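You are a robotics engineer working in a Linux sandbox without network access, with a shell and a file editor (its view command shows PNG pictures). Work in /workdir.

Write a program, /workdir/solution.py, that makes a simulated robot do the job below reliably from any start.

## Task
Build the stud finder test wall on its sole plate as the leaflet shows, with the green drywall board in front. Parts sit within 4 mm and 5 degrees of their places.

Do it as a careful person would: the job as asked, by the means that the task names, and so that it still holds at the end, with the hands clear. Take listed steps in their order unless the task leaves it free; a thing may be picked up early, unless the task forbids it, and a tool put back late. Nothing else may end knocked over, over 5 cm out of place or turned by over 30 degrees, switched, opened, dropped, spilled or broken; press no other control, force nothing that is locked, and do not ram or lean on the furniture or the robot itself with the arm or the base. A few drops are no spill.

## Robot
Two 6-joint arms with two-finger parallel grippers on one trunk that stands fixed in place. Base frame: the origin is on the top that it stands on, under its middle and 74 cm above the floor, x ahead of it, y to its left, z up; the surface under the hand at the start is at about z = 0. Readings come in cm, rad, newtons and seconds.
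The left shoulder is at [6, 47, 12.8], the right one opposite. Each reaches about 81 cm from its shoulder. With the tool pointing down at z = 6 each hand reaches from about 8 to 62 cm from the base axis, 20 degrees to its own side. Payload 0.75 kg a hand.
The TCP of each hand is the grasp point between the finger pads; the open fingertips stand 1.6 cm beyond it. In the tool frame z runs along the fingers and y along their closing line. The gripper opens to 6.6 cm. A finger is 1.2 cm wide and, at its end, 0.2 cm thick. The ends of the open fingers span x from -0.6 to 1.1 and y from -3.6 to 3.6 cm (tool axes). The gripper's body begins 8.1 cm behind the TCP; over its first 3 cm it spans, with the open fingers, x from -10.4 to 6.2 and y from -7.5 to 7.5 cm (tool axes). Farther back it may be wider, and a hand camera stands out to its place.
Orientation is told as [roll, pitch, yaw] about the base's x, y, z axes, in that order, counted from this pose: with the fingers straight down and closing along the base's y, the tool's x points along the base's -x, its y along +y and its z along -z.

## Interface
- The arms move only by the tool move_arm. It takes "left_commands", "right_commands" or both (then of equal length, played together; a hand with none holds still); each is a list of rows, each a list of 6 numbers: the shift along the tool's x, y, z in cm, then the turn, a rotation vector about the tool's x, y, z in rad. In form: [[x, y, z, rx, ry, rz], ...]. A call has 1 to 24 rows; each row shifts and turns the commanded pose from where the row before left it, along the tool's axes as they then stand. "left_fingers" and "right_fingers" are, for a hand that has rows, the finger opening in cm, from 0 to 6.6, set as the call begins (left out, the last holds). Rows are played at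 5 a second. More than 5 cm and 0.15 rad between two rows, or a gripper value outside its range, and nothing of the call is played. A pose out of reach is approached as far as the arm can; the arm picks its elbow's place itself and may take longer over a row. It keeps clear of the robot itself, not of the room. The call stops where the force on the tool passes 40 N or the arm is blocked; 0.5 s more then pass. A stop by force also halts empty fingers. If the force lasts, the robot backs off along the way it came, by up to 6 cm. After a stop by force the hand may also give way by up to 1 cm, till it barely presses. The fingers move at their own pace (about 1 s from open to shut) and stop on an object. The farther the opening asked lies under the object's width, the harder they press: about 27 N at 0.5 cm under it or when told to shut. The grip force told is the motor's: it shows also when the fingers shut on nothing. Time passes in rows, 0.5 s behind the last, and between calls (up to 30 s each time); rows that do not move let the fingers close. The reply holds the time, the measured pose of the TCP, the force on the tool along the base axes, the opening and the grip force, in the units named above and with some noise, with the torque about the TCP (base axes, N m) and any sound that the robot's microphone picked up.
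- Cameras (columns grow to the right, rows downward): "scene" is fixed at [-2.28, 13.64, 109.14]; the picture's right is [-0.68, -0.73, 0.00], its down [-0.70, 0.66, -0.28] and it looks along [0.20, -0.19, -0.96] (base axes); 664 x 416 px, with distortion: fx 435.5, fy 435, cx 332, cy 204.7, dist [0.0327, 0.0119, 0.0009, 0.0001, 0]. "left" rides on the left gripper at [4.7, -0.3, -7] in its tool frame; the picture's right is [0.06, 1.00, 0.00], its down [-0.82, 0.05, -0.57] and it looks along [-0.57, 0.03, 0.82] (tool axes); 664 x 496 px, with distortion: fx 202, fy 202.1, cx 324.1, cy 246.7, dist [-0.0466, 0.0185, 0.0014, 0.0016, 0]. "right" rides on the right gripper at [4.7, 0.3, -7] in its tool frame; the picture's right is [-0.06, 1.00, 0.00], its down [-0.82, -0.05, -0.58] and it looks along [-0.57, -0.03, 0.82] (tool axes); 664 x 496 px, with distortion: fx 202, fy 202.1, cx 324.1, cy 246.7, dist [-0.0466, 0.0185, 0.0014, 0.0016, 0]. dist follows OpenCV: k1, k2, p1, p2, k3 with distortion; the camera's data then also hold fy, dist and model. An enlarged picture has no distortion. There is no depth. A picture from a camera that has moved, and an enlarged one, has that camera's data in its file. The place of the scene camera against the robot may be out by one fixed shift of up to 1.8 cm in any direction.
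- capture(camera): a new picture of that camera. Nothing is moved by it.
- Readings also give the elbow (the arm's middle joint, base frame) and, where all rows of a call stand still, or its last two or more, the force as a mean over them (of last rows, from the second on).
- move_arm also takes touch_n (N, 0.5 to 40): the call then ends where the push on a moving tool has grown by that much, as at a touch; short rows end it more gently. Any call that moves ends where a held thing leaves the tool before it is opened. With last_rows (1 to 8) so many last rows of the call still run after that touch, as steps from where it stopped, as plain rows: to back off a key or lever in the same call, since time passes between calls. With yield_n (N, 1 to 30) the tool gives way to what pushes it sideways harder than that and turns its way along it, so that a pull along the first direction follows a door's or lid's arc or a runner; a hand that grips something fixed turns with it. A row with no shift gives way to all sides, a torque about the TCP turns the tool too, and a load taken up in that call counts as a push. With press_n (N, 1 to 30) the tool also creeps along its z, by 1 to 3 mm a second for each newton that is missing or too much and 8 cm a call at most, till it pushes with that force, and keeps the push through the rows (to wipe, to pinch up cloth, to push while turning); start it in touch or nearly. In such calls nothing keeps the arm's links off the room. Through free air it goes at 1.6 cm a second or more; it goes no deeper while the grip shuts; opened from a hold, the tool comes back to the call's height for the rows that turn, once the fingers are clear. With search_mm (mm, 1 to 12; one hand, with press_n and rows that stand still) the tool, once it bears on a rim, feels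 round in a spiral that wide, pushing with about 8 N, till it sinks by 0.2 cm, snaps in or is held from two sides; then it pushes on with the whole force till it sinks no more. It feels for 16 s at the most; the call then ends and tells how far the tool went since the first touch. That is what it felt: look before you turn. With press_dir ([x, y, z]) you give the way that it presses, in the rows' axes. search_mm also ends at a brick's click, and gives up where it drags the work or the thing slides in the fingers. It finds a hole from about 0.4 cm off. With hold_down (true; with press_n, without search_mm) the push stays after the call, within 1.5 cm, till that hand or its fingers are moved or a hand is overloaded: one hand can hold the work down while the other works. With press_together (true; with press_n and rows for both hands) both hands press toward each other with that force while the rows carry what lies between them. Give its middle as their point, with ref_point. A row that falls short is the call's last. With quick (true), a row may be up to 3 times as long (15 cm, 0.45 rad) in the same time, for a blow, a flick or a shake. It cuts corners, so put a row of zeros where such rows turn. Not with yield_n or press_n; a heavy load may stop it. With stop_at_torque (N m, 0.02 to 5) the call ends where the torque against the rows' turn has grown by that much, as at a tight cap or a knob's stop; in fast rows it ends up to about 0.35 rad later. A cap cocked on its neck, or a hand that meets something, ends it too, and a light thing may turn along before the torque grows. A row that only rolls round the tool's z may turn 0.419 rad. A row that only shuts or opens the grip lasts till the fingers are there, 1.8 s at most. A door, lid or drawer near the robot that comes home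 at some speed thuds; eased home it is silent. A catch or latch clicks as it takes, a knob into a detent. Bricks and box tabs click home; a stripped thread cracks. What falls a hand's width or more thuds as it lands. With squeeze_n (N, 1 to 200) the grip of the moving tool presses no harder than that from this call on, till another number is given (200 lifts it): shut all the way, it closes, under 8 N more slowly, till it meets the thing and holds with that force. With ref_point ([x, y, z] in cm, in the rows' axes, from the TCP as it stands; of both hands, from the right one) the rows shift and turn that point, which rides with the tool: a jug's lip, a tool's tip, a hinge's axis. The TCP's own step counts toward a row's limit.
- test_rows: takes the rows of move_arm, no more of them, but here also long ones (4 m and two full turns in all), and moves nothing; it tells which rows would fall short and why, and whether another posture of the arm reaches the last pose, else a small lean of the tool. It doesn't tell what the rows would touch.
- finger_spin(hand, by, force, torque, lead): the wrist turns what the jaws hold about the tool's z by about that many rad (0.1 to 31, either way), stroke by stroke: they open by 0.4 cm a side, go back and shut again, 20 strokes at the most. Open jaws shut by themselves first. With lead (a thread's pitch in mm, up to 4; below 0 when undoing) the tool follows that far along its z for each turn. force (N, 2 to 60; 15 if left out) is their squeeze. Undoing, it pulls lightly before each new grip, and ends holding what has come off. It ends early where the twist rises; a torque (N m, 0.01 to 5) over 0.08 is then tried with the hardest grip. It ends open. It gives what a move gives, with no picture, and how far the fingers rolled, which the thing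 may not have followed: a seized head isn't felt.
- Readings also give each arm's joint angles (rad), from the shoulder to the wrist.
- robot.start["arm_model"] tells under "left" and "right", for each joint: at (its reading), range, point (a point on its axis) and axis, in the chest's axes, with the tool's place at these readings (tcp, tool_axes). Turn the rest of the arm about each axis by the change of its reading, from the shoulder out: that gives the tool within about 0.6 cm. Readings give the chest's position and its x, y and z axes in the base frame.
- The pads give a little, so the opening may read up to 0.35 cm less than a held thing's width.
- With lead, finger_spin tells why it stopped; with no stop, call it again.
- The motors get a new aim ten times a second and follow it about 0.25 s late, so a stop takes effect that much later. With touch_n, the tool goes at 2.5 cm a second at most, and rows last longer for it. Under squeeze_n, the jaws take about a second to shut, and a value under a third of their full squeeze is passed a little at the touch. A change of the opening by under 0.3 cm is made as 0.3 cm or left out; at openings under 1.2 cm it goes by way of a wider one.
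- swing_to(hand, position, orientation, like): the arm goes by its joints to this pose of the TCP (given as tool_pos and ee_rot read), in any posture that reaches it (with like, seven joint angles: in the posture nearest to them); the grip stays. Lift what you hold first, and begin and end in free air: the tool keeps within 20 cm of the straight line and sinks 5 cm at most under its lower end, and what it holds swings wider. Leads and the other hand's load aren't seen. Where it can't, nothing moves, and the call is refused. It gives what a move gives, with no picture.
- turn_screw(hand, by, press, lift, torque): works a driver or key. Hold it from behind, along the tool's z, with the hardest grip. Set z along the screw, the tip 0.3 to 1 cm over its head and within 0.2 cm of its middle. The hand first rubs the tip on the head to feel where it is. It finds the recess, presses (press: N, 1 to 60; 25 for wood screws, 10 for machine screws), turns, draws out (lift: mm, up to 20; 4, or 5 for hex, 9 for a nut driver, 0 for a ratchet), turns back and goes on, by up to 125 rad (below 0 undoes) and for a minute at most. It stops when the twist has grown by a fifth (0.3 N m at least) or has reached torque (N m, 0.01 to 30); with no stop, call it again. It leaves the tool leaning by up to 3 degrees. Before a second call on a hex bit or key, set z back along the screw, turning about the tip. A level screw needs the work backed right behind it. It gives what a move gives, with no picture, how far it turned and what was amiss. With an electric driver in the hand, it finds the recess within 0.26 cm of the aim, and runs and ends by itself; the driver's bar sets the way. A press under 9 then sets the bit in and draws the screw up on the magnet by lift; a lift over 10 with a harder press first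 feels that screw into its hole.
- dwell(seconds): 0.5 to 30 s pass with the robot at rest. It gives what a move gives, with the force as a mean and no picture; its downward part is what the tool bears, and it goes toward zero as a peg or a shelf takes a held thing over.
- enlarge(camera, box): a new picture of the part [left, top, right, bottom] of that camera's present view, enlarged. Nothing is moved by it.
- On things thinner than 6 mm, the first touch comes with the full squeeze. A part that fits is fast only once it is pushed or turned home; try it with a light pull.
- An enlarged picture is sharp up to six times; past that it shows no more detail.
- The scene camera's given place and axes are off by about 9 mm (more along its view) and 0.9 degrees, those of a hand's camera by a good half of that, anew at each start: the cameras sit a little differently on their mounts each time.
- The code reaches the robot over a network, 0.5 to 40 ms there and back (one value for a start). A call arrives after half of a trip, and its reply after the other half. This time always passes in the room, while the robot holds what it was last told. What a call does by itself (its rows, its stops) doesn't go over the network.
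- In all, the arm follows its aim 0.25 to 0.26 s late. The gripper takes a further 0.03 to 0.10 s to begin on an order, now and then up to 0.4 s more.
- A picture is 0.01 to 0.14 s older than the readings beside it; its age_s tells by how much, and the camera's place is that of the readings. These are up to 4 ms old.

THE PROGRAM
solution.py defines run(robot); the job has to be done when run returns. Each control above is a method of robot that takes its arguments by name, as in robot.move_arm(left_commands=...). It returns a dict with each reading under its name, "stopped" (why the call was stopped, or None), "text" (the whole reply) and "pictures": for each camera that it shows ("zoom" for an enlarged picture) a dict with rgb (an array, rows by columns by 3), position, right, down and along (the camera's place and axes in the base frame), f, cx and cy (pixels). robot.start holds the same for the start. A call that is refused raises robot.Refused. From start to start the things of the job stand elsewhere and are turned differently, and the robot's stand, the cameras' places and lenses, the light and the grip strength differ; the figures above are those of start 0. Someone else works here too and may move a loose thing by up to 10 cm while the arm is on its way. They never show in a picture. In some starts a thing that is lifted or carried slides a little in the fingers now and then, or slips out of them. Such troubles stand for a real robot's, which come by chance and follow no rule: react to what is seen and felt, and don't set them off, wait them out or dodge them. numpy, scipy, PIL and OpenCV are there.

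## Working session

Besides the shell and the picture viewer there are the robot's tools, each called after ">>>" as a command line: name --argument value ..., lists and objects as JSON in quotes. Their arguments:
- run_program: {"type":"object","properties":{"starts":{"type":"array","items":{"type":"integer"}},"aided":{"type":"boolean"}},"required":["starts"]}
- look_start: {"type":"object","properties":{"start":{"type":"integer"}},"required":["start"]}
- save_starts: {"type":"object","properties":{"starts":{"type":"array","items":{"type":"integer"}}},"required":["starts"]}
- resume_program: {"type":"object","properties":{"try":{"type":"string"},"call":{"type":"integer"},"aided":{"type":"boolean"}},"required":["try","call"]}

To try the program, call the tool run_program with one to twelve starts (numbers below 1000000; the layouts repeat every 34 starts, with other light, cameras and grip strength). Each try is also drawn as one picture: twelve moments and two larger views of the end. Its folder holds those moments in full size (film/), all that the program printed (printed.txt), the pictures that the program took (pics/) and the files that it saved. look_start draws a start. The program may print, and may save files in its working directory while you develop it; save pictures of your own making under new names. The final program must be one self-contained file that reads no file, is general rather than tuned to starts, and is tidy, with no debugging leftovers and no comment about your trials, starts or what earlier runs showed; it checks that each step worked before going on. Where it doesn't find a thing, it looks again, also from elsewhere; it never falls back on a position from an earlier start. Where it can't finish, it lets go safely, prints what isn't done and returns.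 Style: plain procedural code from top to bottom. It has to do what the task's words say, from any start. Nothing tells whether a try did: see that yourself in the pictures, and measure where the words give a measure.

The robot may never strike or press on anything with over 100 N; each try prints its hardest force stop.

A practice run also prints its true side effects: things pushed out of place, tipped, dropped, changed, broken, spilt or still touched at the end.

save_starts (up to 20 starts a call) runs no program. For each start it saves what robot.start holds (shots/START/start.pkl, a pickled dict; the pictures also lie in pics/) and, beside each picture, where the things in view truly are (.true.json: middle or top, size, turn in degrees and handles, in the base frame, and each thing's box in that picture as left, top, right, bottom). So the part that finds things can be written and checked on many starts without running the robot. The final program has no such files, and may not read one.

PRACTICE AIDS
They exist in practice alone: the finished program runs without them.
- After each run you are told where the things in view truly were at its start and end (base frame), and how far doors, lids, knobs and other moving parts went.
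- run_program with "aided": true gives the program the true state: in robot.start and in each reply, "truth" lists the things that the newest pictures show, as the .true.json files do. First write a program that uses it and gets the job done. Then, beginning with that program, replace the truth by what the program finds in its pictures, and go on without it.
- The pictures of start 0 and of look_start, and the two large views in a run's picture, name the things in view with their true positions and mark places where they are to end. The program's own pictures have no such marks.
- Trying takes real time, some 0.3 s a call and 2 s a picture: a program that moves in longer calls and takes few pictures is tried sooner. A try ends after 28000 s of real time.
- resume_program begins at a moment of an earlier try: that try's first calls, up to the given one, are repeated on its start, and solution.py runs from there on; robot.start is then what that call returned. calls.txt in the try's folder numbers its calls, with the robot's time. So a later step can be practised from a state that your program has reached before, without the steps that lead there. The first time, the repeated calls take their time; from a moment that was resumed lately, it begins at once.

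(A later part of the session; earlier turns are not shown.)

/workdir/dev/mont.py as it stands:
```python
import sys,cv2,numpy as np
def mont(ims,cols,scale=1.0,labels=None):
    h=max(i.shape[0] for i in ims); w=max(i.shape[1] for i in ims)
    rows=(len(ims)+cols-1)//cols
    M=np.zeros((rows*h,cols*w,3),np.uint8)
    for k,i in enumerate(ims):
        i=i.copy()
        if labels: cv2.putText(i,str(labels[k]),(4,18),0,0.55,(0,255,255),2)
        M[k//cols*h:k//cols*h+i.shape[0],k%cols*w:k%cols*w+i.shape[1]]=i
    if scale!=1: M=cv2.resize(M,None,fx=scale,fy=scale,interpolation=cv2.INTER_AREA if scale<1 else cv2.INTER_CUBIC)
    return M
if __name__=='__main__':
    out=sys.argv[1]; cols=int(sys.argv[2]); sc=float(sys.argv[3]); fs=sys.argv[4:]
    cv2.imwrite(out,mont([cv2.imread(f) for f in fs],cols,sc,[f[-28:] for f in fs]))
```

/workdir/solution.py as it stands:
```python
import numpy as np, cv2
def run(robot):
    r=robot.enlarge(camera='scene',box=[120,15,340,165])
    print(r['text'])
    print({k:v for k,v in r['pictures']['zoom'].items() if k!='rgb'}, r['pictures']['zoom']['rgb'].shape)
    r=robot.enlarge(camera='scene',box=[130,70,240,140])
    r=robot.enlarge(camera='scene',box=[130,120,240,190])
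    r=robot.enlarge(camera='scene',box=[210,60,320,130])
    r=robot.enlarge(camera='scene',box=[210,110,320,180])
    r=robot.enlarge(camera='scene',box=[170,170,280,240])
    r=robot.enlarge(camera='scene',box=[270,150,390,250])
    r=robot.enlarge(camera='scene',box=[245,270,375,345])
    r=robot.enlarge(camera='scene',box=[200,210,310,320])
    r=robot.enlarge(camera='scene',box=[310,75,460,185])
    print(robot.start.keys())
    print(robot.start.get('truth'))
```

View /tmp/m2.png

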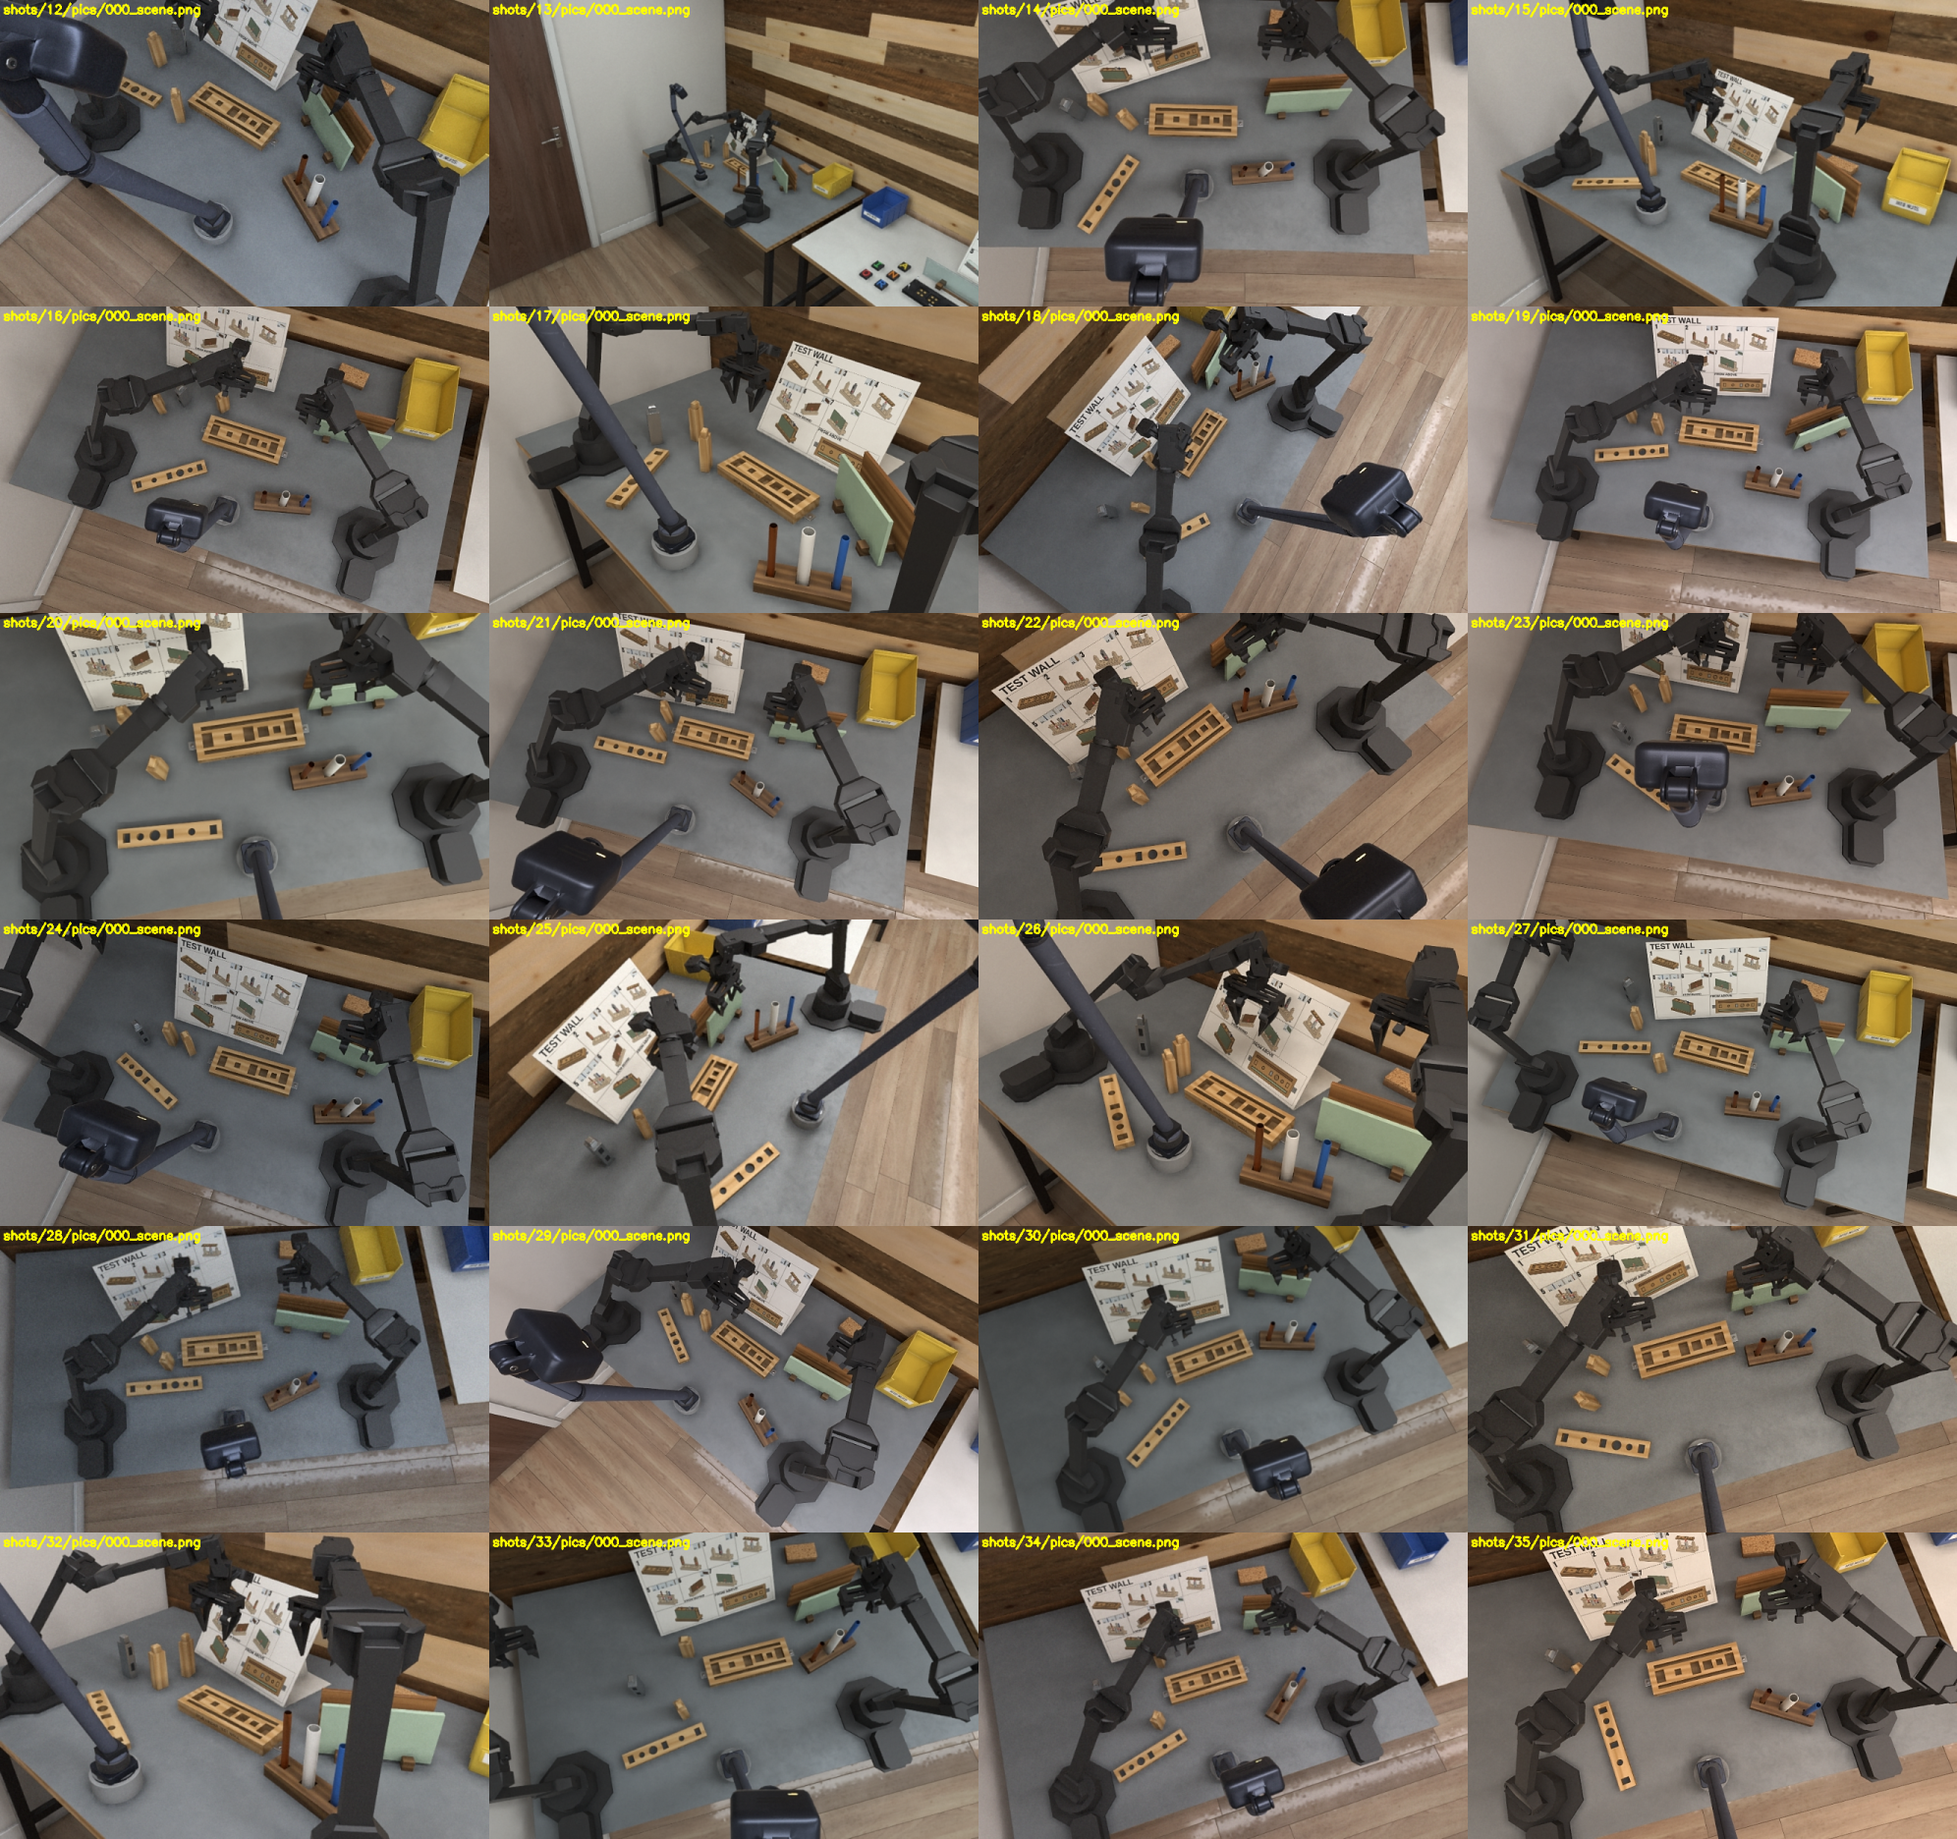

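>>> run_program --starts '[4]' --aided true

```text
start 4: the program ran to its end; ended at 0 s after 10 calls; force stops 0; side effects: none; picture: runs/003_start4/film.png
truly, at the start (base frame, cm): pine stud middle [25.0, 17.9, 6.7], turned -127.0 degrees; steel stud middle [27.8, 30.5, 6.7], turned -112.0 degrees; pine stud middle [33.0, 15.3, 6.7], turned -43.0 degrees; top plate middle [13.1, 18.3, 0.9], turned -116.0 degrees; copper pipe middle [19.0, -35.8, 8.5], turned -64.0 degrees; white pipe middle [21.9, -41.7, 8.5], turned -63.0 degrees; blue conduit middle [24.7, -47.5, 8.5], turned -64.0 degrees; drywall board middle [38.7, -30.7, 7.3], turned -106.0 degrees; plywood board middle [44.4, -32.3, 7.3], turned -106.0 degrees; pipe block middle [21.9, -41.7, 1.5], turned -64.0 degrees; board stand middle [41.6, -31.5, 1.3], turned -106.0 degrees; sanding block middle [67.0, -38.0, 1.5], turned -98.0 degrees; parts bin middle [63.0, -64.0, 6.3], turned -86.0 degrees; test wall leaflet middle [49.8, 7.5, 13.3], turned -92.0 degrees
truly, at the end (base frame, cm): pine stud middle [25.0, 17.9, 6.7], turned -127.0 degrees; steel stud middle [27.8, 30.5, 6.7], turned -112.0 degrees; pine stud middle [33.0, 15.3, 6.7], turned -43.0 degrees; top plate middle [13.1, 18.3, 0.9], turned -116.0 degrees; copper pipe middle [19.0, -35.8, 8.5], turned -64.0 degrees; white pipe middle [21.9, -41.7, 8.5], turned -63.0 degrees; blue conduit middle [24.7, -47.5, 8.5], turned -64.0 degrees; drywall board middle [38.7, -30.7, 7.3], turned -106.0 degrees; plywood board middle [44.4, -32.3, 7.3], turned -106.0 degrees; pipe block middle [21.9, -41.7, 1.5], turned -64.0 degrees; board stand middle [41.6, -31.5, 1.3], turned -106.0 degrees; sanding block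 middle [67.0, -38.0, 1.5], turned -98.0 degrees; parts bin middle [63.0, -64.0, 6.3], turned -86.0 degrees; test wall leaflet middle [49.8, 7.5, 13.3], turned -92.0 degrees
 'right': array([-0.7121, -0.702 ,  0.    ]), 'down': array([-0.5776,  0.5859, -0.5684]), 'along': array([ 0.399 , -0.4048, -0.8228]), 'f': 1133.7, 'cx': 612.7, 'cy': 524.6, 'age_s': 0.076} (415, 664, 3)
dict_keys(['stopped', 'text', 'clock', 'left_tool_pos', 'left_ee_rot', 'left_wrist_force', 'left_ft_torque', 'left_opening', 'left_grip_force', 'left_joint angles', 'left_elbow', 'right_tool_pos', 'right_ee_rot', 'right_wrist_force', 'right_ft_torque', 'right_opening', 'right_grip_force', 'right_joint angles', 'right_elbow', 'chest position', 'chest axes', 'truth', 'pictures', 'arm_model'])
[{'name': 'pine stud', 'centre': [25.0, 17.9, 6.7], 'size': [2.6, 3.8, 13.3], 'yaw': -127.0, 'tilt': 0, 'foot_top_z': [0.0, 13.3]}, {'name': 'steel stud', 'centre': [27.8, 30.5, 6.7], 'size': [2.6, 3.8, 13.3], 'yaw': -112.0, 'tilt': 0, 'foot_top_z': [0.0, 13.3]}, {'name': 'pine stud', 'centre': [33.0, 15.3, 6.7], 'size': [2.6, 3.8, 13.3], 'yaw': -43.0, 'tilt': 0, 'foot_top_z': [0.0, 13.3]}, {'name': 'top plate', 'centre': [13.1, 18.3, 0.9], 'size': [26.0, 4.6, 1.8], 'yaw': -116.0, 'tilt': 0, 'foot_top_z': [0.0, 1.8]}, {'name': 'copper pipe', 'centre': [19.0, -35.8, 8.5], 'size': [1.6, 1.6, 15.8], 'yaw': -64.0, 'tilt': 0, 'foot_top_z': [0.6, 16.4]}, {'name': 'white pipe', 'centre': [21.9, -41.7, 8.5], 'size': [2.5, 2.4, 15.8], 'yaw': -63.0, 'tilt': 0, 'foot_top_z': [0.6, 16.4]}, {'name': 'blue conduit', 'centre': [24.7, -47.5, 8.5], 'size': [1.6, 1.6, 15.8], 'yaw': -64.0, 'tilt': 0, 'foot_top_z': [0.6, 16.4]}, {'name': 'drywall board', 'centre': [38.7, -30.7, 7.3], 'size': [24.0, 0.9, 13.0], 'yaw': -106.0, 'tilt':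 0, 'foot_top_z': [0.8, 13.8]}, {'name': 'plywood board', 'centre': [44.4, -32.3, 7.3], 'size': [24.0, 0.9, 13.0], 'yaw': -106.0, 'tilt': 0, 'foot_top_z': [0.8, 13.8]}, {'name': 'pipe block', 'centre': [21.9, -41.7, 1.5], 'size': [19.0, 6.0, 3.0], 'yaw': -64.0, 'tilt': 0, 'foot_top_z': [0.0, 3.0]}, {'name': 'board stand', 'centre': [41.6, -31.5, 1.3], 'size': [16.4, 11.0, 2.6], 'yaw': -106.0, 'tilt': 0, 'foot_top_z': [0.0, 2.6]}, {'name': 'sanding block', 'centre': [67.0, -38.0, 1.5], 'size': [11.0, 6.2, 3.0], 'yaw': -98.0, 'tilt': 0, 'foot_top_z': [0.0, 3.0]}, {'name': 'parts bin', 'centre': [63.0, -64.0, 6.3], 'size': [15.0, 23.5, 12.5], 'yaw': -86.0, 'tilt': 0, 'foot_top_z': [0.0, 12.5], 'handles': [[51.6, -64.8, 6.5]]}, {'name': 'test wall leaflet', 'centre': [49.8, 7.5, 13.3], 'size': [42.0, 19.3, 26.5], 'yaw': -92.0, 'tilt': 0, 'foot_top_z': [0.0, 26.5]}]
```

```bash
cd /workdir && ls runs/*/ runs/*/pics && cat runs/003_start4/calls.txt && python3 dev/mont.py /tmp/m1.png 3 1 runs/003_start4/pics/*zoom.png
```

```text
runs/003_start4/:
calls.txt
film
film.png
pics
printed.txt
solution.py

runs/003_start4/pics:
000_left.json
000_left.png
000_right.json
000_right.png
000_scene.json
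000_scene.png
001_zoom.json
001_zoom.png
002_zoom.json
002_zoom.png
003_zoom.json
003_zoom.png
004_zoom.json
004_zoom.png
005_zoom.json
005_zoom.png
006_zoom.json
006_zoom.png
007_zoom.json
007_zoom.png
008_zoom.json
008_zoom.png
009_zoom.json
009_zoom.png
010_zoom.json
010_zoom.png
1 0.1 s enlarge
2 0.1 s enlarge
3 0.1 s enlarge
4 0.2 s enlarge
5 0.2 s enlarge
6 0.3 s enlarge
7 0.3 s enlarge
8 0.3 s enlarge
9 0.4 s enlarge
10 0.4 s enlarge
```

View /tmp/m1.png

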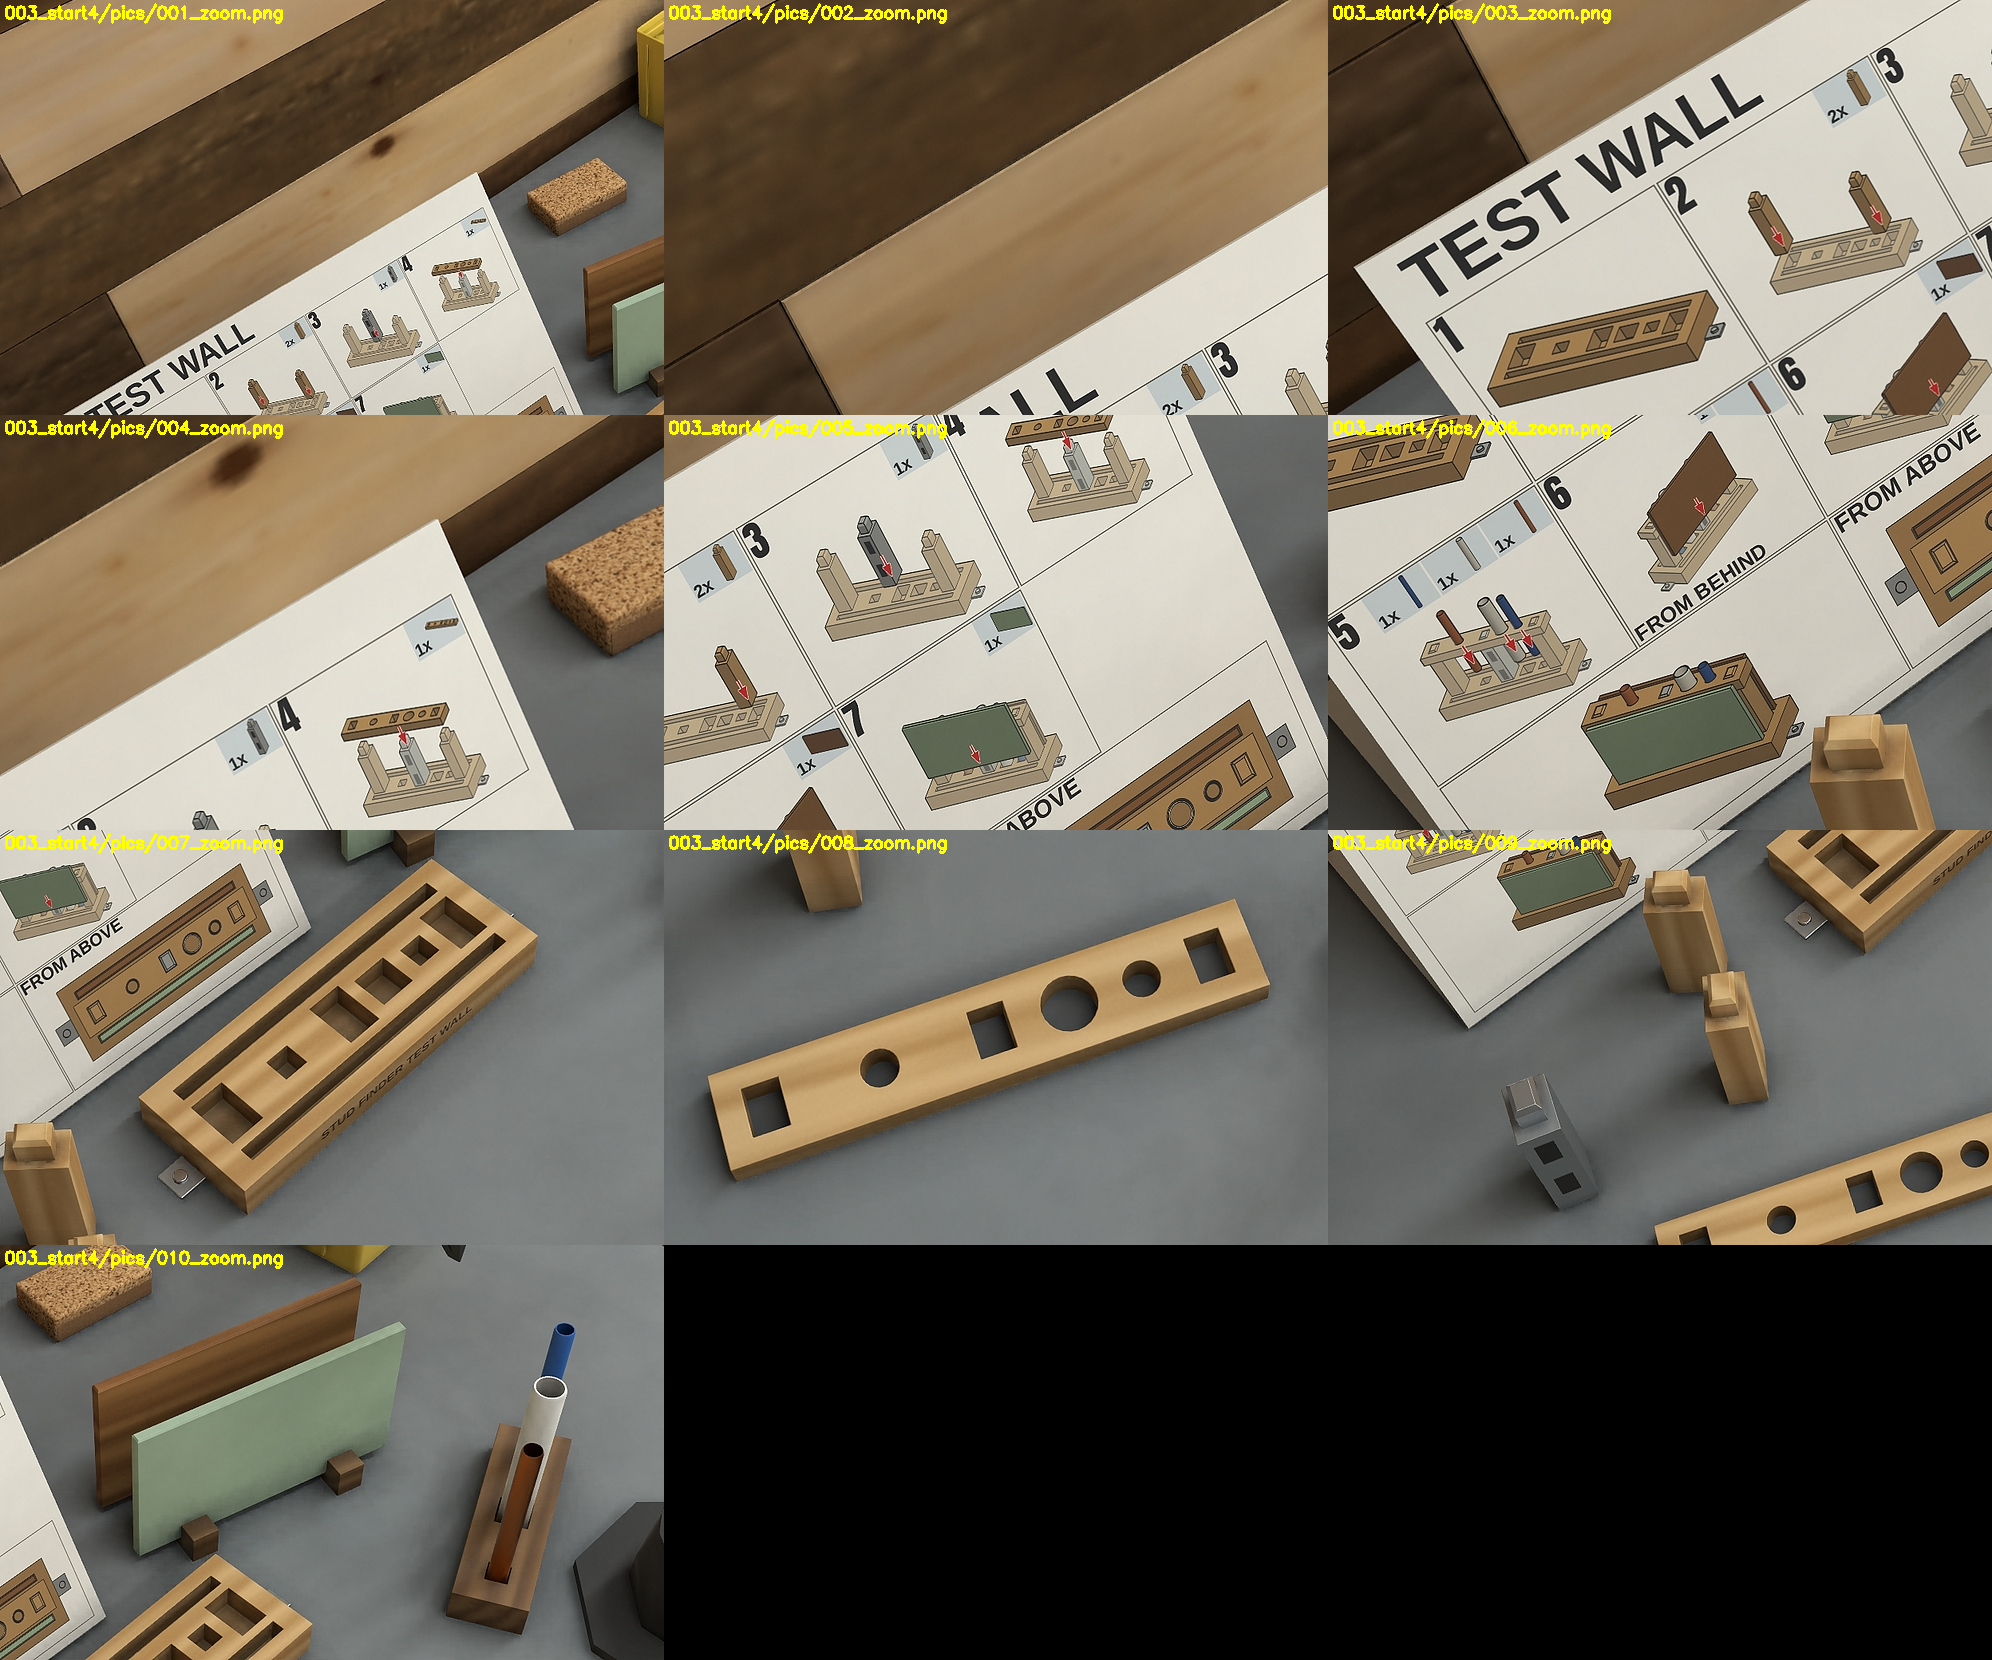

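View /workdir/runs/003_start4/film.png

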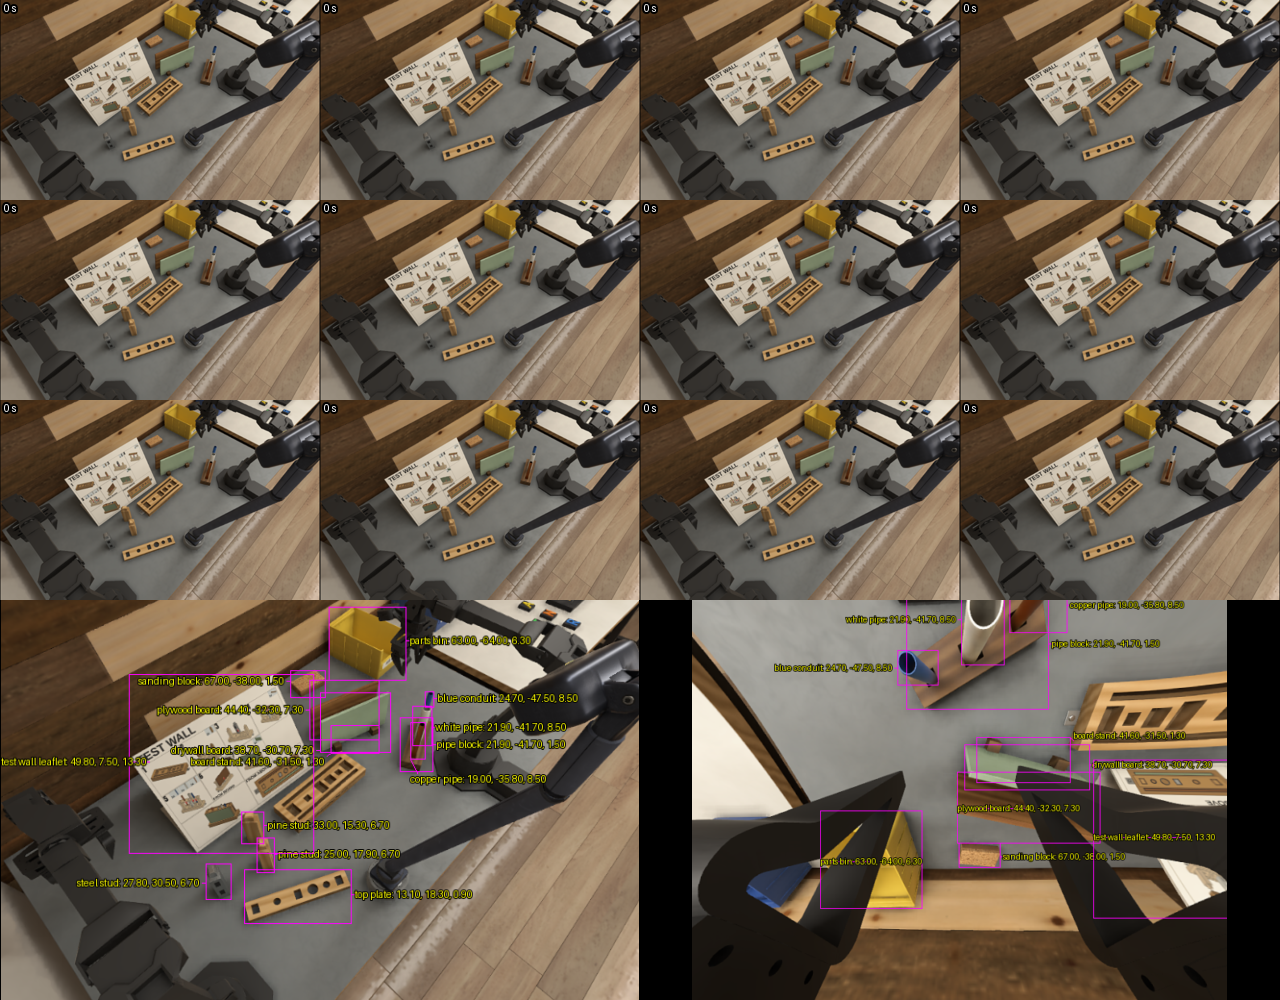

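```bash
cd /workdir && python3 - <<'E'
import json,pickle,numpy as np
np.set_printoptions(precision=2,suppress=True,linewidth=200)
for s in range(40):
    st=pickle.load(open(f'/workdir/shots/{s}/start.pkl','rb'))
    m=st['arm_model']; p=st['pictures']
    print(s,m['left']['point'][1],m['right']['point'][1],st['chest position'],'L',np.round(st['left_tool_pos']),'R',np.round(st['right_tool_pos']),'sc',np.round(p['scene']['position']),p['scene']['rgb'].shape[:2],p['scene']['f'],'hand',p['left']['rgb'].shape[:2],p['left']['f'],p['right']['f'],p['left'].get('model'),p['scene'].get('model'))
E
```

```text
0 [6.0, 47.0, 0.0] [6.0, -47.0, 0.0] [-0.01, -0.01, 12.81] L [29.  2. 22.] R [ 38. -37.  22.] sc [ -2.  14. 109.] (416, 664) 435.5 hand (496, 664) 202.0 202.0 radial radial
1 [6.0, 47.0, 0.0] [6.0, -47.0, 0.0] [-0.0, -0.0, 12.81] L [28.  7. 27.] R [ 37. -25.  22.] sc [-15.  27. 141.] (416, 664) 552.7 hand (496, 664) 202.0 202.0 radial radial
2 [6.0, 47.0, 0.0] [6.0, -47.0, 0.0] [0.0, -0.01, 12.8] L [28.  6. 27.] R [ 35. -24.  22.] sc [-11.  27. 137.] (416, 664) 560.1 hand (496, 664) 202.0 202.0 radial radial
3 [6.0, 47.0, 0.0] [6.0, -47.0, 0.0] [-0.02, -0.01, 12.79] L [35.  6. 22.] R [ 34. -29.  26.] sc [-23. -23. 140.] (416, 664) 560.1 hand (496, 664) 202.0 202.0 radial radial
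4 [6.0, 47.0, 0.0] [6.0, -47.0, 0.0] [0.01, -0.01, 12.8] L [40. 47. 25.] R [ 31. -44.  25.] sc [-16.  39.  95.] (416, 664) 407.8 hand (496, 664) 202.0 202.0 radial radial
5 [6.0, 47.0, 0.0] [6.0, -47.0, 0.0] [0.01, 0.01, 12.8] L [35.  6. 22.] R [ 30. -18.  25.] sc [ 12. -89.  43.] (416, 664) 560.1 hand (496, 664) 202.0 202.0 radial radial
6 [6.0, 47.0, 0.0] [6.0, -47.0, 0.0] [-0.02, -0.0, 12.79] L [35.  4. 22.] R [ 40. -32.  22.] sc [-7.  1. 63.] (416, 664) 312.7 hand (496, 664) 202.0 202.0 radial radial
7 [6.0, 47.0, 0.0] [6.0, -47.0, 0.0] [-0.01, -0.0, 12.8] L [28. 31. 33.] R [29. -1. 22.] sc [  1.  -1. 109.] (416, 664) 451.7 hand (496, 664) 202.0 202.0 radial radial
8 [6.0, 47.0, 0.0] [6.0, -47.0, 0.0] [0.0, -0.01, 12.8] L [29.  2. 26.] R [ 30. -29.  31.] sc [ -5.  16. 104.] (416, 664) 420.4 hand (496, 664) 202.0 202.0 radial radial
9 [6.0, 47.0, 0.0] [6.0, -47.0, 0.0] [-0.02, -0.0, 12.82] L [29.  2. 22.] R [ 37. -42.  31.] sc [-9. 57. 80.] (416, 664) 361.6 hand (496, 664) 202.0 202.0 radial radial
10 [6.0, 47.0, 0.0] [6.0, -47.0, 0.0] [0.01, 0.01, 12.81] L [29.  2. 22.] R [ 29. -21.  28.] sc [-24. -17. 139.] (416, 664) 560.1 hand (496, 664) 202.0 202.0 radial radial
11 [6.0, 47.0, 0.0] [6.0, -47.0, 0.0] [0.0, -0.01, 12.81] L [40. 47. 28.] R [ 32. -42.  29.] sc [  4.   1. 116.] (416, 664) 509.2 hand (496, 664) 202.0 202.0 radial radial
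12 [6.0, 47.0, 0.0] [6.0, -47.0, 0.0] [0.0, -0.0, 12.81] L [31. 29. 28.] R [34. -7. 22.] sc [-21. -24.  91.] (416, 664) 482.0 hand (496, 664) 202.0 202.0 radial radial
13 [6.0, 47.0, 0.0] [6.0, -47.0, 0.0] [0.01, 0.01, 12.79] L [35.  4. 22.] R [ 32. -27.  31.] sc [-126. -204.  151.] (416, 664) 560.1 hand (496, 664) 202.0 202.0 radial radial
14 [6.0, 47.0, 0.0] [6.0, -47.0, 0.0] [-0.0, 0.01, 12.8] L [33. 11. 22.] R [ 35. -23.  22.] sc [ -9.  -6. 108.] (416, 664) 456.6 hand (496, 664) 202.0 202.0 radial radial
15 [6.0, 47.0, 0.0] [6.0, -47.0, 0.0] [-0.01, -0.0, 12.8] L [29.  2. 22.] R [ 39. -44.  30.] sc [-71. -77.  84.] (416, 664) 560.1 hand (496, 664) 202.0 202.0 radial radial
16 [6.0, 47.0, 0.0] [6.0, -47.0, 0.0] [0.0, 0.0, 12.79] L [34.  9. 22.] R [ 29. -20.  28.] sc [-18. -15. 142.] (416, 664) 560.1 hand (496, 664) 202.0 202.0 radial radial
17 [6.0, 47.0, 0.0] [6.0, -47.0, 0.0] [-0.0, -0.01, 12.79] L [33. 13. 22.] R [ 39. -47.  21.] sc [-34. -57.  71.] (416, 664) 560.1 hand (496, 664) 202.0 202.0 radial radial
18 [6.0, 47.0, 0.0] [6.0, -47.0, 0.0] [-0.0, -0.01, 12.8] L [29. -1. 22.] R [ 26. -33.  35.] sc [  2.  13. 107.] (416, 664) 388.6 hand (496, 664) 202.0 202.0 radial radial
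19 [6.0, 47.0, 0.0] [6.0, -47.0, 0.0] [-0.0, 0.0, 12.79] L [28.  5. 26.] R [ 36. -33.  24.] sc [-25.  -9. 139.] (416, 664) 560.1 hand (496, 664) 202.0 202.0 radial radial
20 [6.0, 47.0, 0.0] [6.0, -47.0, 0.0] [-0.01, 0.01, 12.81] L [35.  7. 22.] R [ 29. -21.  31.] sc [  1.   1. 105.] (416, 664) 560.1 hand (496, 664) 202.0 202.0 radial radial
21 [6.0, 47.0, 0.0] [6.0, -47.0, 0.0] [0.0, -0.01, 12.79] L [35.  5. 22.] R [ 33. -25.  26.] sc [ -5. -19. 108.] (416, 664) 420.4 hand (496, 664) 202.0 202.0 radial radial
22 [6.0, 47.0, 0.0] [6.0, -47.0, 0.0] [0.01, -0.0, 12.8] L [35.  4. 22.] R [ 31. -28.  27.] sc [ -0.   7. 107.] (416, 664) 503.8 hand (496, 664) 202.0 202.0 radial radial
23 [6.0, 47.0, 0.0] [6.0, -47.0, 0.0] [0.0, 0.02, 12.82] L [35.  6. 22.] R [ 30. -19.  26.] sc [-22.  -6. 103.] (416, 664) 447.7 hand (496, 664) 202.0 202.0 radial radial
24 [6.0, 47.0, 0.0] [6.0, -47.0, 0.0] [0.01, -0.0, 12.8] L [40. 47. 29.] R [ 28. -36.  30.] sc [-14. -18. 108.] (416, 664) 458.0 hand (496, 664) 202.0 202.0 radial radial
25 [6.0, 47.0, 0.0] [6.0, -47.0, 0.0] [-0.0, 0.0, 12.8] L [33. 12. 22.] R [ 33. -13.  22.] sc [ 0. 50. 89.] (416, 664) 438.1 hand (496, 664) 202.0 202.0 radial radial
26 [6.0, 47.0, 0.0] [6.0, -47.0, 0.0] [0.0, 0.01, 12.79] L [29. -0. 22.] R [ 34. -33.  26.] sc [-40. -50.  79.] (416, 664) 560.1 hand (496, 664) 202.0 202.0 radial radial
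27 [6.0, 47.0, 0.0] [6.0, -47.0, 0.0] [-0.0, 0.0, 12.79] L [40. 47. 29.] R [ 31. -28.  29.] sc [-30. -21. 141.] (416, 664) 560.1 hand (496, 664) 202.0 202.0 radial radial
28 [6.0, 47.0, 0.0] [6.0, -47.0, 0.0] [-0.0, -0.0, 12.8] L [34. 11. 22.] R [ 38. -24.  22.] sc [-17.  -2. 143.] (416, 664) 560.1 hand (496, 664) 202.0 202.0 radial radial
29 [6.0, 47.0, 0.0] [6.0, -47.0, 0.0] [0.01, 0.01, 12.79] L [28.  5. 26.] R [ 38. -35.  22.] sc [-10. -28. 104.] (416, 664) 364.5 hand (496, 664) 202.0 202.0 radial radial
30 [6.0, 47.0, 0.0] [6.0, -47.0, 0.0] [-0.01, 0.01, 12.8] L [34.  8. 22.] R [ 38. -31.  26.] sc [-13.   9. 138.] (416, 664) 560.1 hand (496, 664) 202.0 202.0 radial radial
31 [6.0, 47.0, 0.0] [6.0, -47.0, 0.0] [-0.0, 0.01, 12.79] L [34.  8. 22.] R [ 34. -25.  26.] sc [  3.  -2. 107.] (416, 664) 503.6 hand (496, 664) 202.0 202.0 radial radial
32 [6.0, 47.0, 0.0] [6.0, -47.0, 0.0] [0.01, -0.0, 12.8] L [35.  5. 22.] R [ 35. -22.  24.] sc [-31. -60.  62.] (416, 664) 557.3 hand (496, 664) 202.0 202.0 radial radial
33 [6.0, 47.0, 0.0] [6.0, -47.0, 0.0] [-0.01, 0.0, 12.8] L [40. 47. 24.] R [ 31. -43.  25.] sc [ -8.   4. 114.] (416, 664) 488.2 hand (496, 664) 202.0 202.0 radial radial
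34 [6.0, 47.0, 0.0] [6.0, -47.0, 0.0] [0.0, -0.02, 12.79] L [35.  4. 22.] R [ 31. -28.  27.] sc [-17.   7. 143.] (416, 664) 560.1 hand (496, 664) 202.0 202.0 radial radial
35 [6.0, 47.0, 0.0] [6.0, -47.0, 0.0] [0.01, -0.02, 12.81] L [35.  5. 22.] R [ 32. -27.  28.] sc [ -1.   0. 112.] (416, 664) 508.9 hand (496, 664) 202.0 202.0 radial radial
36 [6.0, 47.0, 0.0] [6.0, -47.0, 0.0] [0.0, -0.0, 12.8] L [35.  7. 25.] R [ 29. -21.  30.] sc [ -4. -11. 107.] (416, 664) 475.3 hand (496, 664) 202.0 202.0 radial radial
37 [6.0, 47.0, 0.0] [6.0, -47.0, 0.0] [-0.01, -0.0, 12.78] L [29.  2. 22.] R [ 33. -26.  29.] sc [  2. -97.  35.] (416, 664) 560.1 hand (496, 664) 202.0 202.0 radial radial
38 [6.0, 47.0, 0.0] [6.0, -47.0, 0.0] [0.01, 0.0, 12.79] L [29. -1. 22.] R [ 32. -43.  32.] sc [-26. -14. 132.] (416, 664) 560.1 hand (496, 664) 202.0 202.0 radial radial
39 [6.0, 47.0, 0.0] [6.0, -47.0, 0.0] [0.02, -0.0, 12.8] L [35.  5. 22.] R [ 35. -22.  22.] sc [-17. -35. 138.] (416, 664) 517.5 hand (496, 664) 202.0 202.0 radial radial
```

```bash
cd /workdir && cat > dev/base.py <<'E'
import numpy as np, cv2, pickle, time
from scipy.spatial.transform import Rotation as Rot
R0=np.diag([-1.,1.,-1.])
def rpy2R(a): return Rot.from_euler('xyz',a).as_matrix()@R0
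def R2rpy(R): return Rot.from_matrix(R@R0).as_euler('xyz')
def pose(R,p):
    T=np.eye(4);T[:3,:3]=R;T[:3,3]=p;return T
def rv(v): return Rot.from_rotvec(v).as_matrix()
def toolT(r,h): return pose(rpy2R(r[h+'_ee_rot']),r[h+'_tool_pos'])
def tool_R(yaw,lean=0.,az=0.):
    # yaw about z from straight down, then leaned so fingers point toward azimuth az
    return rv(lean*np.array([np.sin(az),-np.cos(az),0]))@rv([0,0,yaw])@R0
LOG=[]
def log(tag,r,**kw):
    d={k:v for k,v in r.items() if k not in('pictures','text')}
    d['pics']={c:{a:b for a,b in p.items()} for c,p in r.get('pictures',{}).items()}
    for c,p in d['pics'].items():
        p['rgb']=cv2.imencode('.png',p['rgb'][:,:,::-1])[1].tobytes()
    d['tag']=tag; d.update(kw); LOG.append(d)
    return r
def dump():
    pickle.dump(LOG,open('log.pkl','wb'))
def rows_between(A,B,step=4.,turn=0.12):
    n=max(1,int(np.ceil(max(np.linalg.norm(B[:3,3]-A[:3,3])/step,Rot.from_matrix(A[:3,:3].T@B[:3,:3]).magnitude()/turn))))
    w=Rot.from_matrix(A[:3,:3].T@B[:3,:3]).as_rotvec()/n
    d=(B[:3,3]-A[:3,3])/n
    R=A[:3,:3].copy();rows=[]
    for i in range(n):
        rows.append([float(x) for x in list(R.T@d)+list(w)]); R=R@rv(w)
    return rows
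E
cat dev/base.py > solution.py; cat >> solution.py <<'E'
def run(robot):
    r=log('start',robot.start)
    cmd={h:toolT(r,h) for h in('left','right')}
    def go(h,T,**kw):
        rows=rows_between(cmd[h],T)
        for i in range(0,len(rows),24):
            t=time.time()
            r=robot.move_arm(**{h+'_commands':rows[i:i+24]},**kw)
        cmd[h]=T
        M=toolT(r,h)
        print(h,'cmd',np.round(T[:3,3],2),'err',np.round(M[:3,3]-T[:3,3],2),np.round(np.degrees(Rot.from_matrix(M[:3,:3]@T[:3,:3].T).as_rotvec()),2),r['stopped'],list(r['pictures']),r[h+'_wrist_force'],r['clock'],round(time.time()-t,2))
        return r
    def shot(h,T):
        go(h,T); t=time.time()
        log(h,robot.capture(camera=h),cmd=T)
    d=np.radians
    r=go('left',pose(tool_R(0),[25,25,30]))
    print(r['text'])
    for h,s in(('left',1),('right',-1)):
        if h=='right': go('right',pose(tool_R(0),[25,-30,30]))
        for p,yaw,lean,az in [([22,15,30],0,0,0),([22,10,30],-60,0,0),([24,5,28],-90,15,-70),([24,0,26],0,20,-70),([24,-6,22],-90,35,-70),([24,-6,22],-45,35,-70),([22,0,18],0,0,0),([24,0,12],0,0,0),([24,-8,12],0,15,-70),([24,-8,12],-90,30,-70),([22,0,22],90,10,-70),([22,0,22],45,0,-70),([18,20,26],0,0,0),([14,22,22],-90,0,0),([14,30,26],0,0,0)]:
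            shot(h,pose(tool_R(s*d(yaw),d(lean),s*d(az)),[p[0],s*p[1],p[2]]))
        go(h,pose(tool_R(0),[32,s*42,30]))
    print(robot.test_rows(left_commands=[[-50,0,0,0,0,0]])['text'])
    dump()
E
```

```text
(no output)
```

>>> run_program --starts '[4]'

```text
start 4: the program ran to its end; ended at 87 s after 67 calls; force stops 0; side effects: none; picture: runs/004_start4/film.png
truly, at the start (base frame, cm): pine stud middle [25.0, 17.9, 6.7], turned -127.0 degrees; steel stud middle [27.8, 30.5, 6.7], turned -112.0 degrees; pine stud middle [33.0, 15.3, 6.7], turned -43.0 degrees; top plate middle [13.1, 18.3, 0.9], turned -116.0 degrees; copper pipe middle [19.0, -35.8, 8.5], turned -64.0 degrees; white pipe middle [21.9, -41.7, 8.5], turned -63.0 degrees; blue conduit middle [24.7, -47.5, 8.5], turned -64.0 degrees; drywall board middle [38.7, -30.7, 7.3], turned -106.0 degrees; plywood board middle [44.4, -32.3, 7.3], turned -106.0 degrees; pipe block middle [21.9, -41.7, 1.5], turned -64.0 degrees; board stand middle [41.6, -31.5, 1.3], turned -106.0 degrees; sanding block middle [67.0, -38.0, 1.5], turned -98.0 degrees; parts bin middle [63.0, -64.0, 6.3], turned -86.0 degrees; test wall leaflet middle [49.8, 7.5, 13.3], turned -92.0 degrees
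truly, at the end (base frame, cm): pine stud middle [25.0, 17.9, 6.7], turned -127.0 degrees; steel stud middle [27.8, 30.5, 6.7], turned -112.0 degrees; pine stud middle [33.0, 15.3, 6.7], turned -43.0 degrees; top plate middle [13.1, 18.3, 0.9], turned -116.0 degrees; copper pipe middle [19.0, -35.8, 8.5], turned -64.0 degrees; white pipe middle [21.9, -41.7, 8.5], turned -63.0 degrees; blue conduit middle [24.7, -47.5, 8.5], turned -64.0 degrees; drywall board middle [38.7, -30.7, 7.3], turned -106.0 degrees; plywood board middle [44.4, -32.3, 7.3], turned -106.0 degrees; pipe block middle [21.9, -41.7, 1.5], turned -64.0 degrees; board stand middle [41.6, -31.5, 1.3], turned -106.0 degrees; test wall leaflet middle [49.8, 7.5, 13.3], turned -92.0 degrees
0.54] None [] [0.9, -3.0, -1.1] 30.9 0.88
left cmd [22.  0. 22.] err [ 0.06  0.12 -0.66] [ 1.18 -0.44  0.61] None [] [-3.0, 11.1, -4.5] 32.9 0.99
left cmd [18. 20. 26.] err [ 0.15 -0.44 -0.54] [ 0.69 -0.8   0.41] None [] [1.3, -5.7, 2.6] 35.0 0.96
left cmd [14. 22. 22.] err [ 0.26 -0.07 -0.44] [ 0.58 -0.8   0.73] None [] [2.0, -4.8, 2.8] 38.4 1.68
left cmd [14. 30. 26.] err [ 0.03 -0.18 -0.16] [ 0.17 -0.92 -0.57] None [] [2.2, -3.8, 3.1] 41.8 1.74
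left cmd [32. 42. 30.] err [-0.32 -0.16 -0.05] [0.11 0.   0.11] None [] [-3.5, 0.3, -4.8] 43.5 0.98
right cmd [ 25. -30.  30.] err [-0.15 -0.32 -0.26] [-0.69  0.17  0.12] None [] [-3.0, -3.6, -4.4] 44.9 0.66
right cmd [ 22. -15.  30.] err [-0.11 -0.23 -0.52] [-0.8  -0.23  0.28] None [] [-2.7, -5.8, -5.1] 46.2 0.67
right cmd [ 22. -10.  30.] err [ 0.17 -0.16 -0.47] [-1.1  -0.29 -0.58] None [] [-3.4, -6.6, -6.3] 48.6 1.1
right cmd [24. -5. 28.] err [ 0.02  0.38 -0.49] [-1.18 -0.27 -0.01] None [] [1.8, 5.7, 2.9] 50.4 0.79
right cmd [24.  0. 26.] err [ 0.14 -0.23 -0.59] [-1.46 -0.48  0.25] None [] [-2.3, -6.6, -3.2] 54.0 1.47
right cmd [24.  6. 22.] err [-0.04 -0.01 -0.21] [-0.67 -0.48 -0.04] None [] [0.0, 2.9, 3.3] 57.6 1.87
right cmd [24.  6. 22.] err [ 0.   -0.09 -0.48] [-1.31 -0.94  0.56] None [] [-1.5, -2.9, -0.1] 59.6 0.94
right cmd [22.  0. 18.] err [-0.05 -0.28 -0.69] [-1.2  -0.52  0.85] None [] [-4.2, -9.3, -4.4] 62.0 1.26
right cmd [24.  0. 12.] err [0.36 0.02 0.  ] [-0.52 -0.57  0.05] None [] [-0.1, 0.5, 2.0] 63.0 0.5
right cmd [24.  8. 12.] err [ 0.53 -0.6  -0.85] [-1.69 -0.18  0.02] None [] [-2.4, -10.6, -1.7] 64.2 0.59
right cmd [24.  8. 12.] err [ 0.08  0.   -1.67] [-2.11 -0.31  0.09] None [] [2.6, 10.0, -0.4] 67.6 1.61
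right cmd [22.  0. 22.] err [ 0.1   0.16 -1.57] [-2.17 -0.46  0.67] None [] [1.3, 5.0, -0.9] 74.2 0.75
right cmd [22.  0. 22.] err [ 0.17 -0.16 -0.64] [-0.98 -0.4  -0.78] None [] [-2.5, -10.9, -5.9] 76.2 1.05
right cmd [ 18. -20.  26.] err [ 0.04  0.3  -0.33] [-0.63 -0.69 -0.4 ] None [] [1.9, 5.0, 2.2] 78.2 1.06
right cmd [ 14. -22.  22.] err [ 0.28  0.11 -0.3 ] [-0.58 -0.63 -0.73] None [] [2.4, 4.4, 2.1] 81.5 1.75
right cmd [ 14. -30.  26.] err [ 0.12  0.22 -0.04] [-0.4  -0.69  0.34] None [] [1.9, 2.4, 2.3] 84.9 1.61
right cmd [ 32. -42.  30.] err [-0.38  0.22 -0.26] [-0.34  0.29 -0.29] None [] [-4.1, -0.4, -4.9] 86.7 0.92
left hand would fall short: row 1 (row 1: joint 5 at its end (1 is at the shoulder); short by 28.6 cm and 0.0 rad; no clear posture reaches the last pose from here)
```

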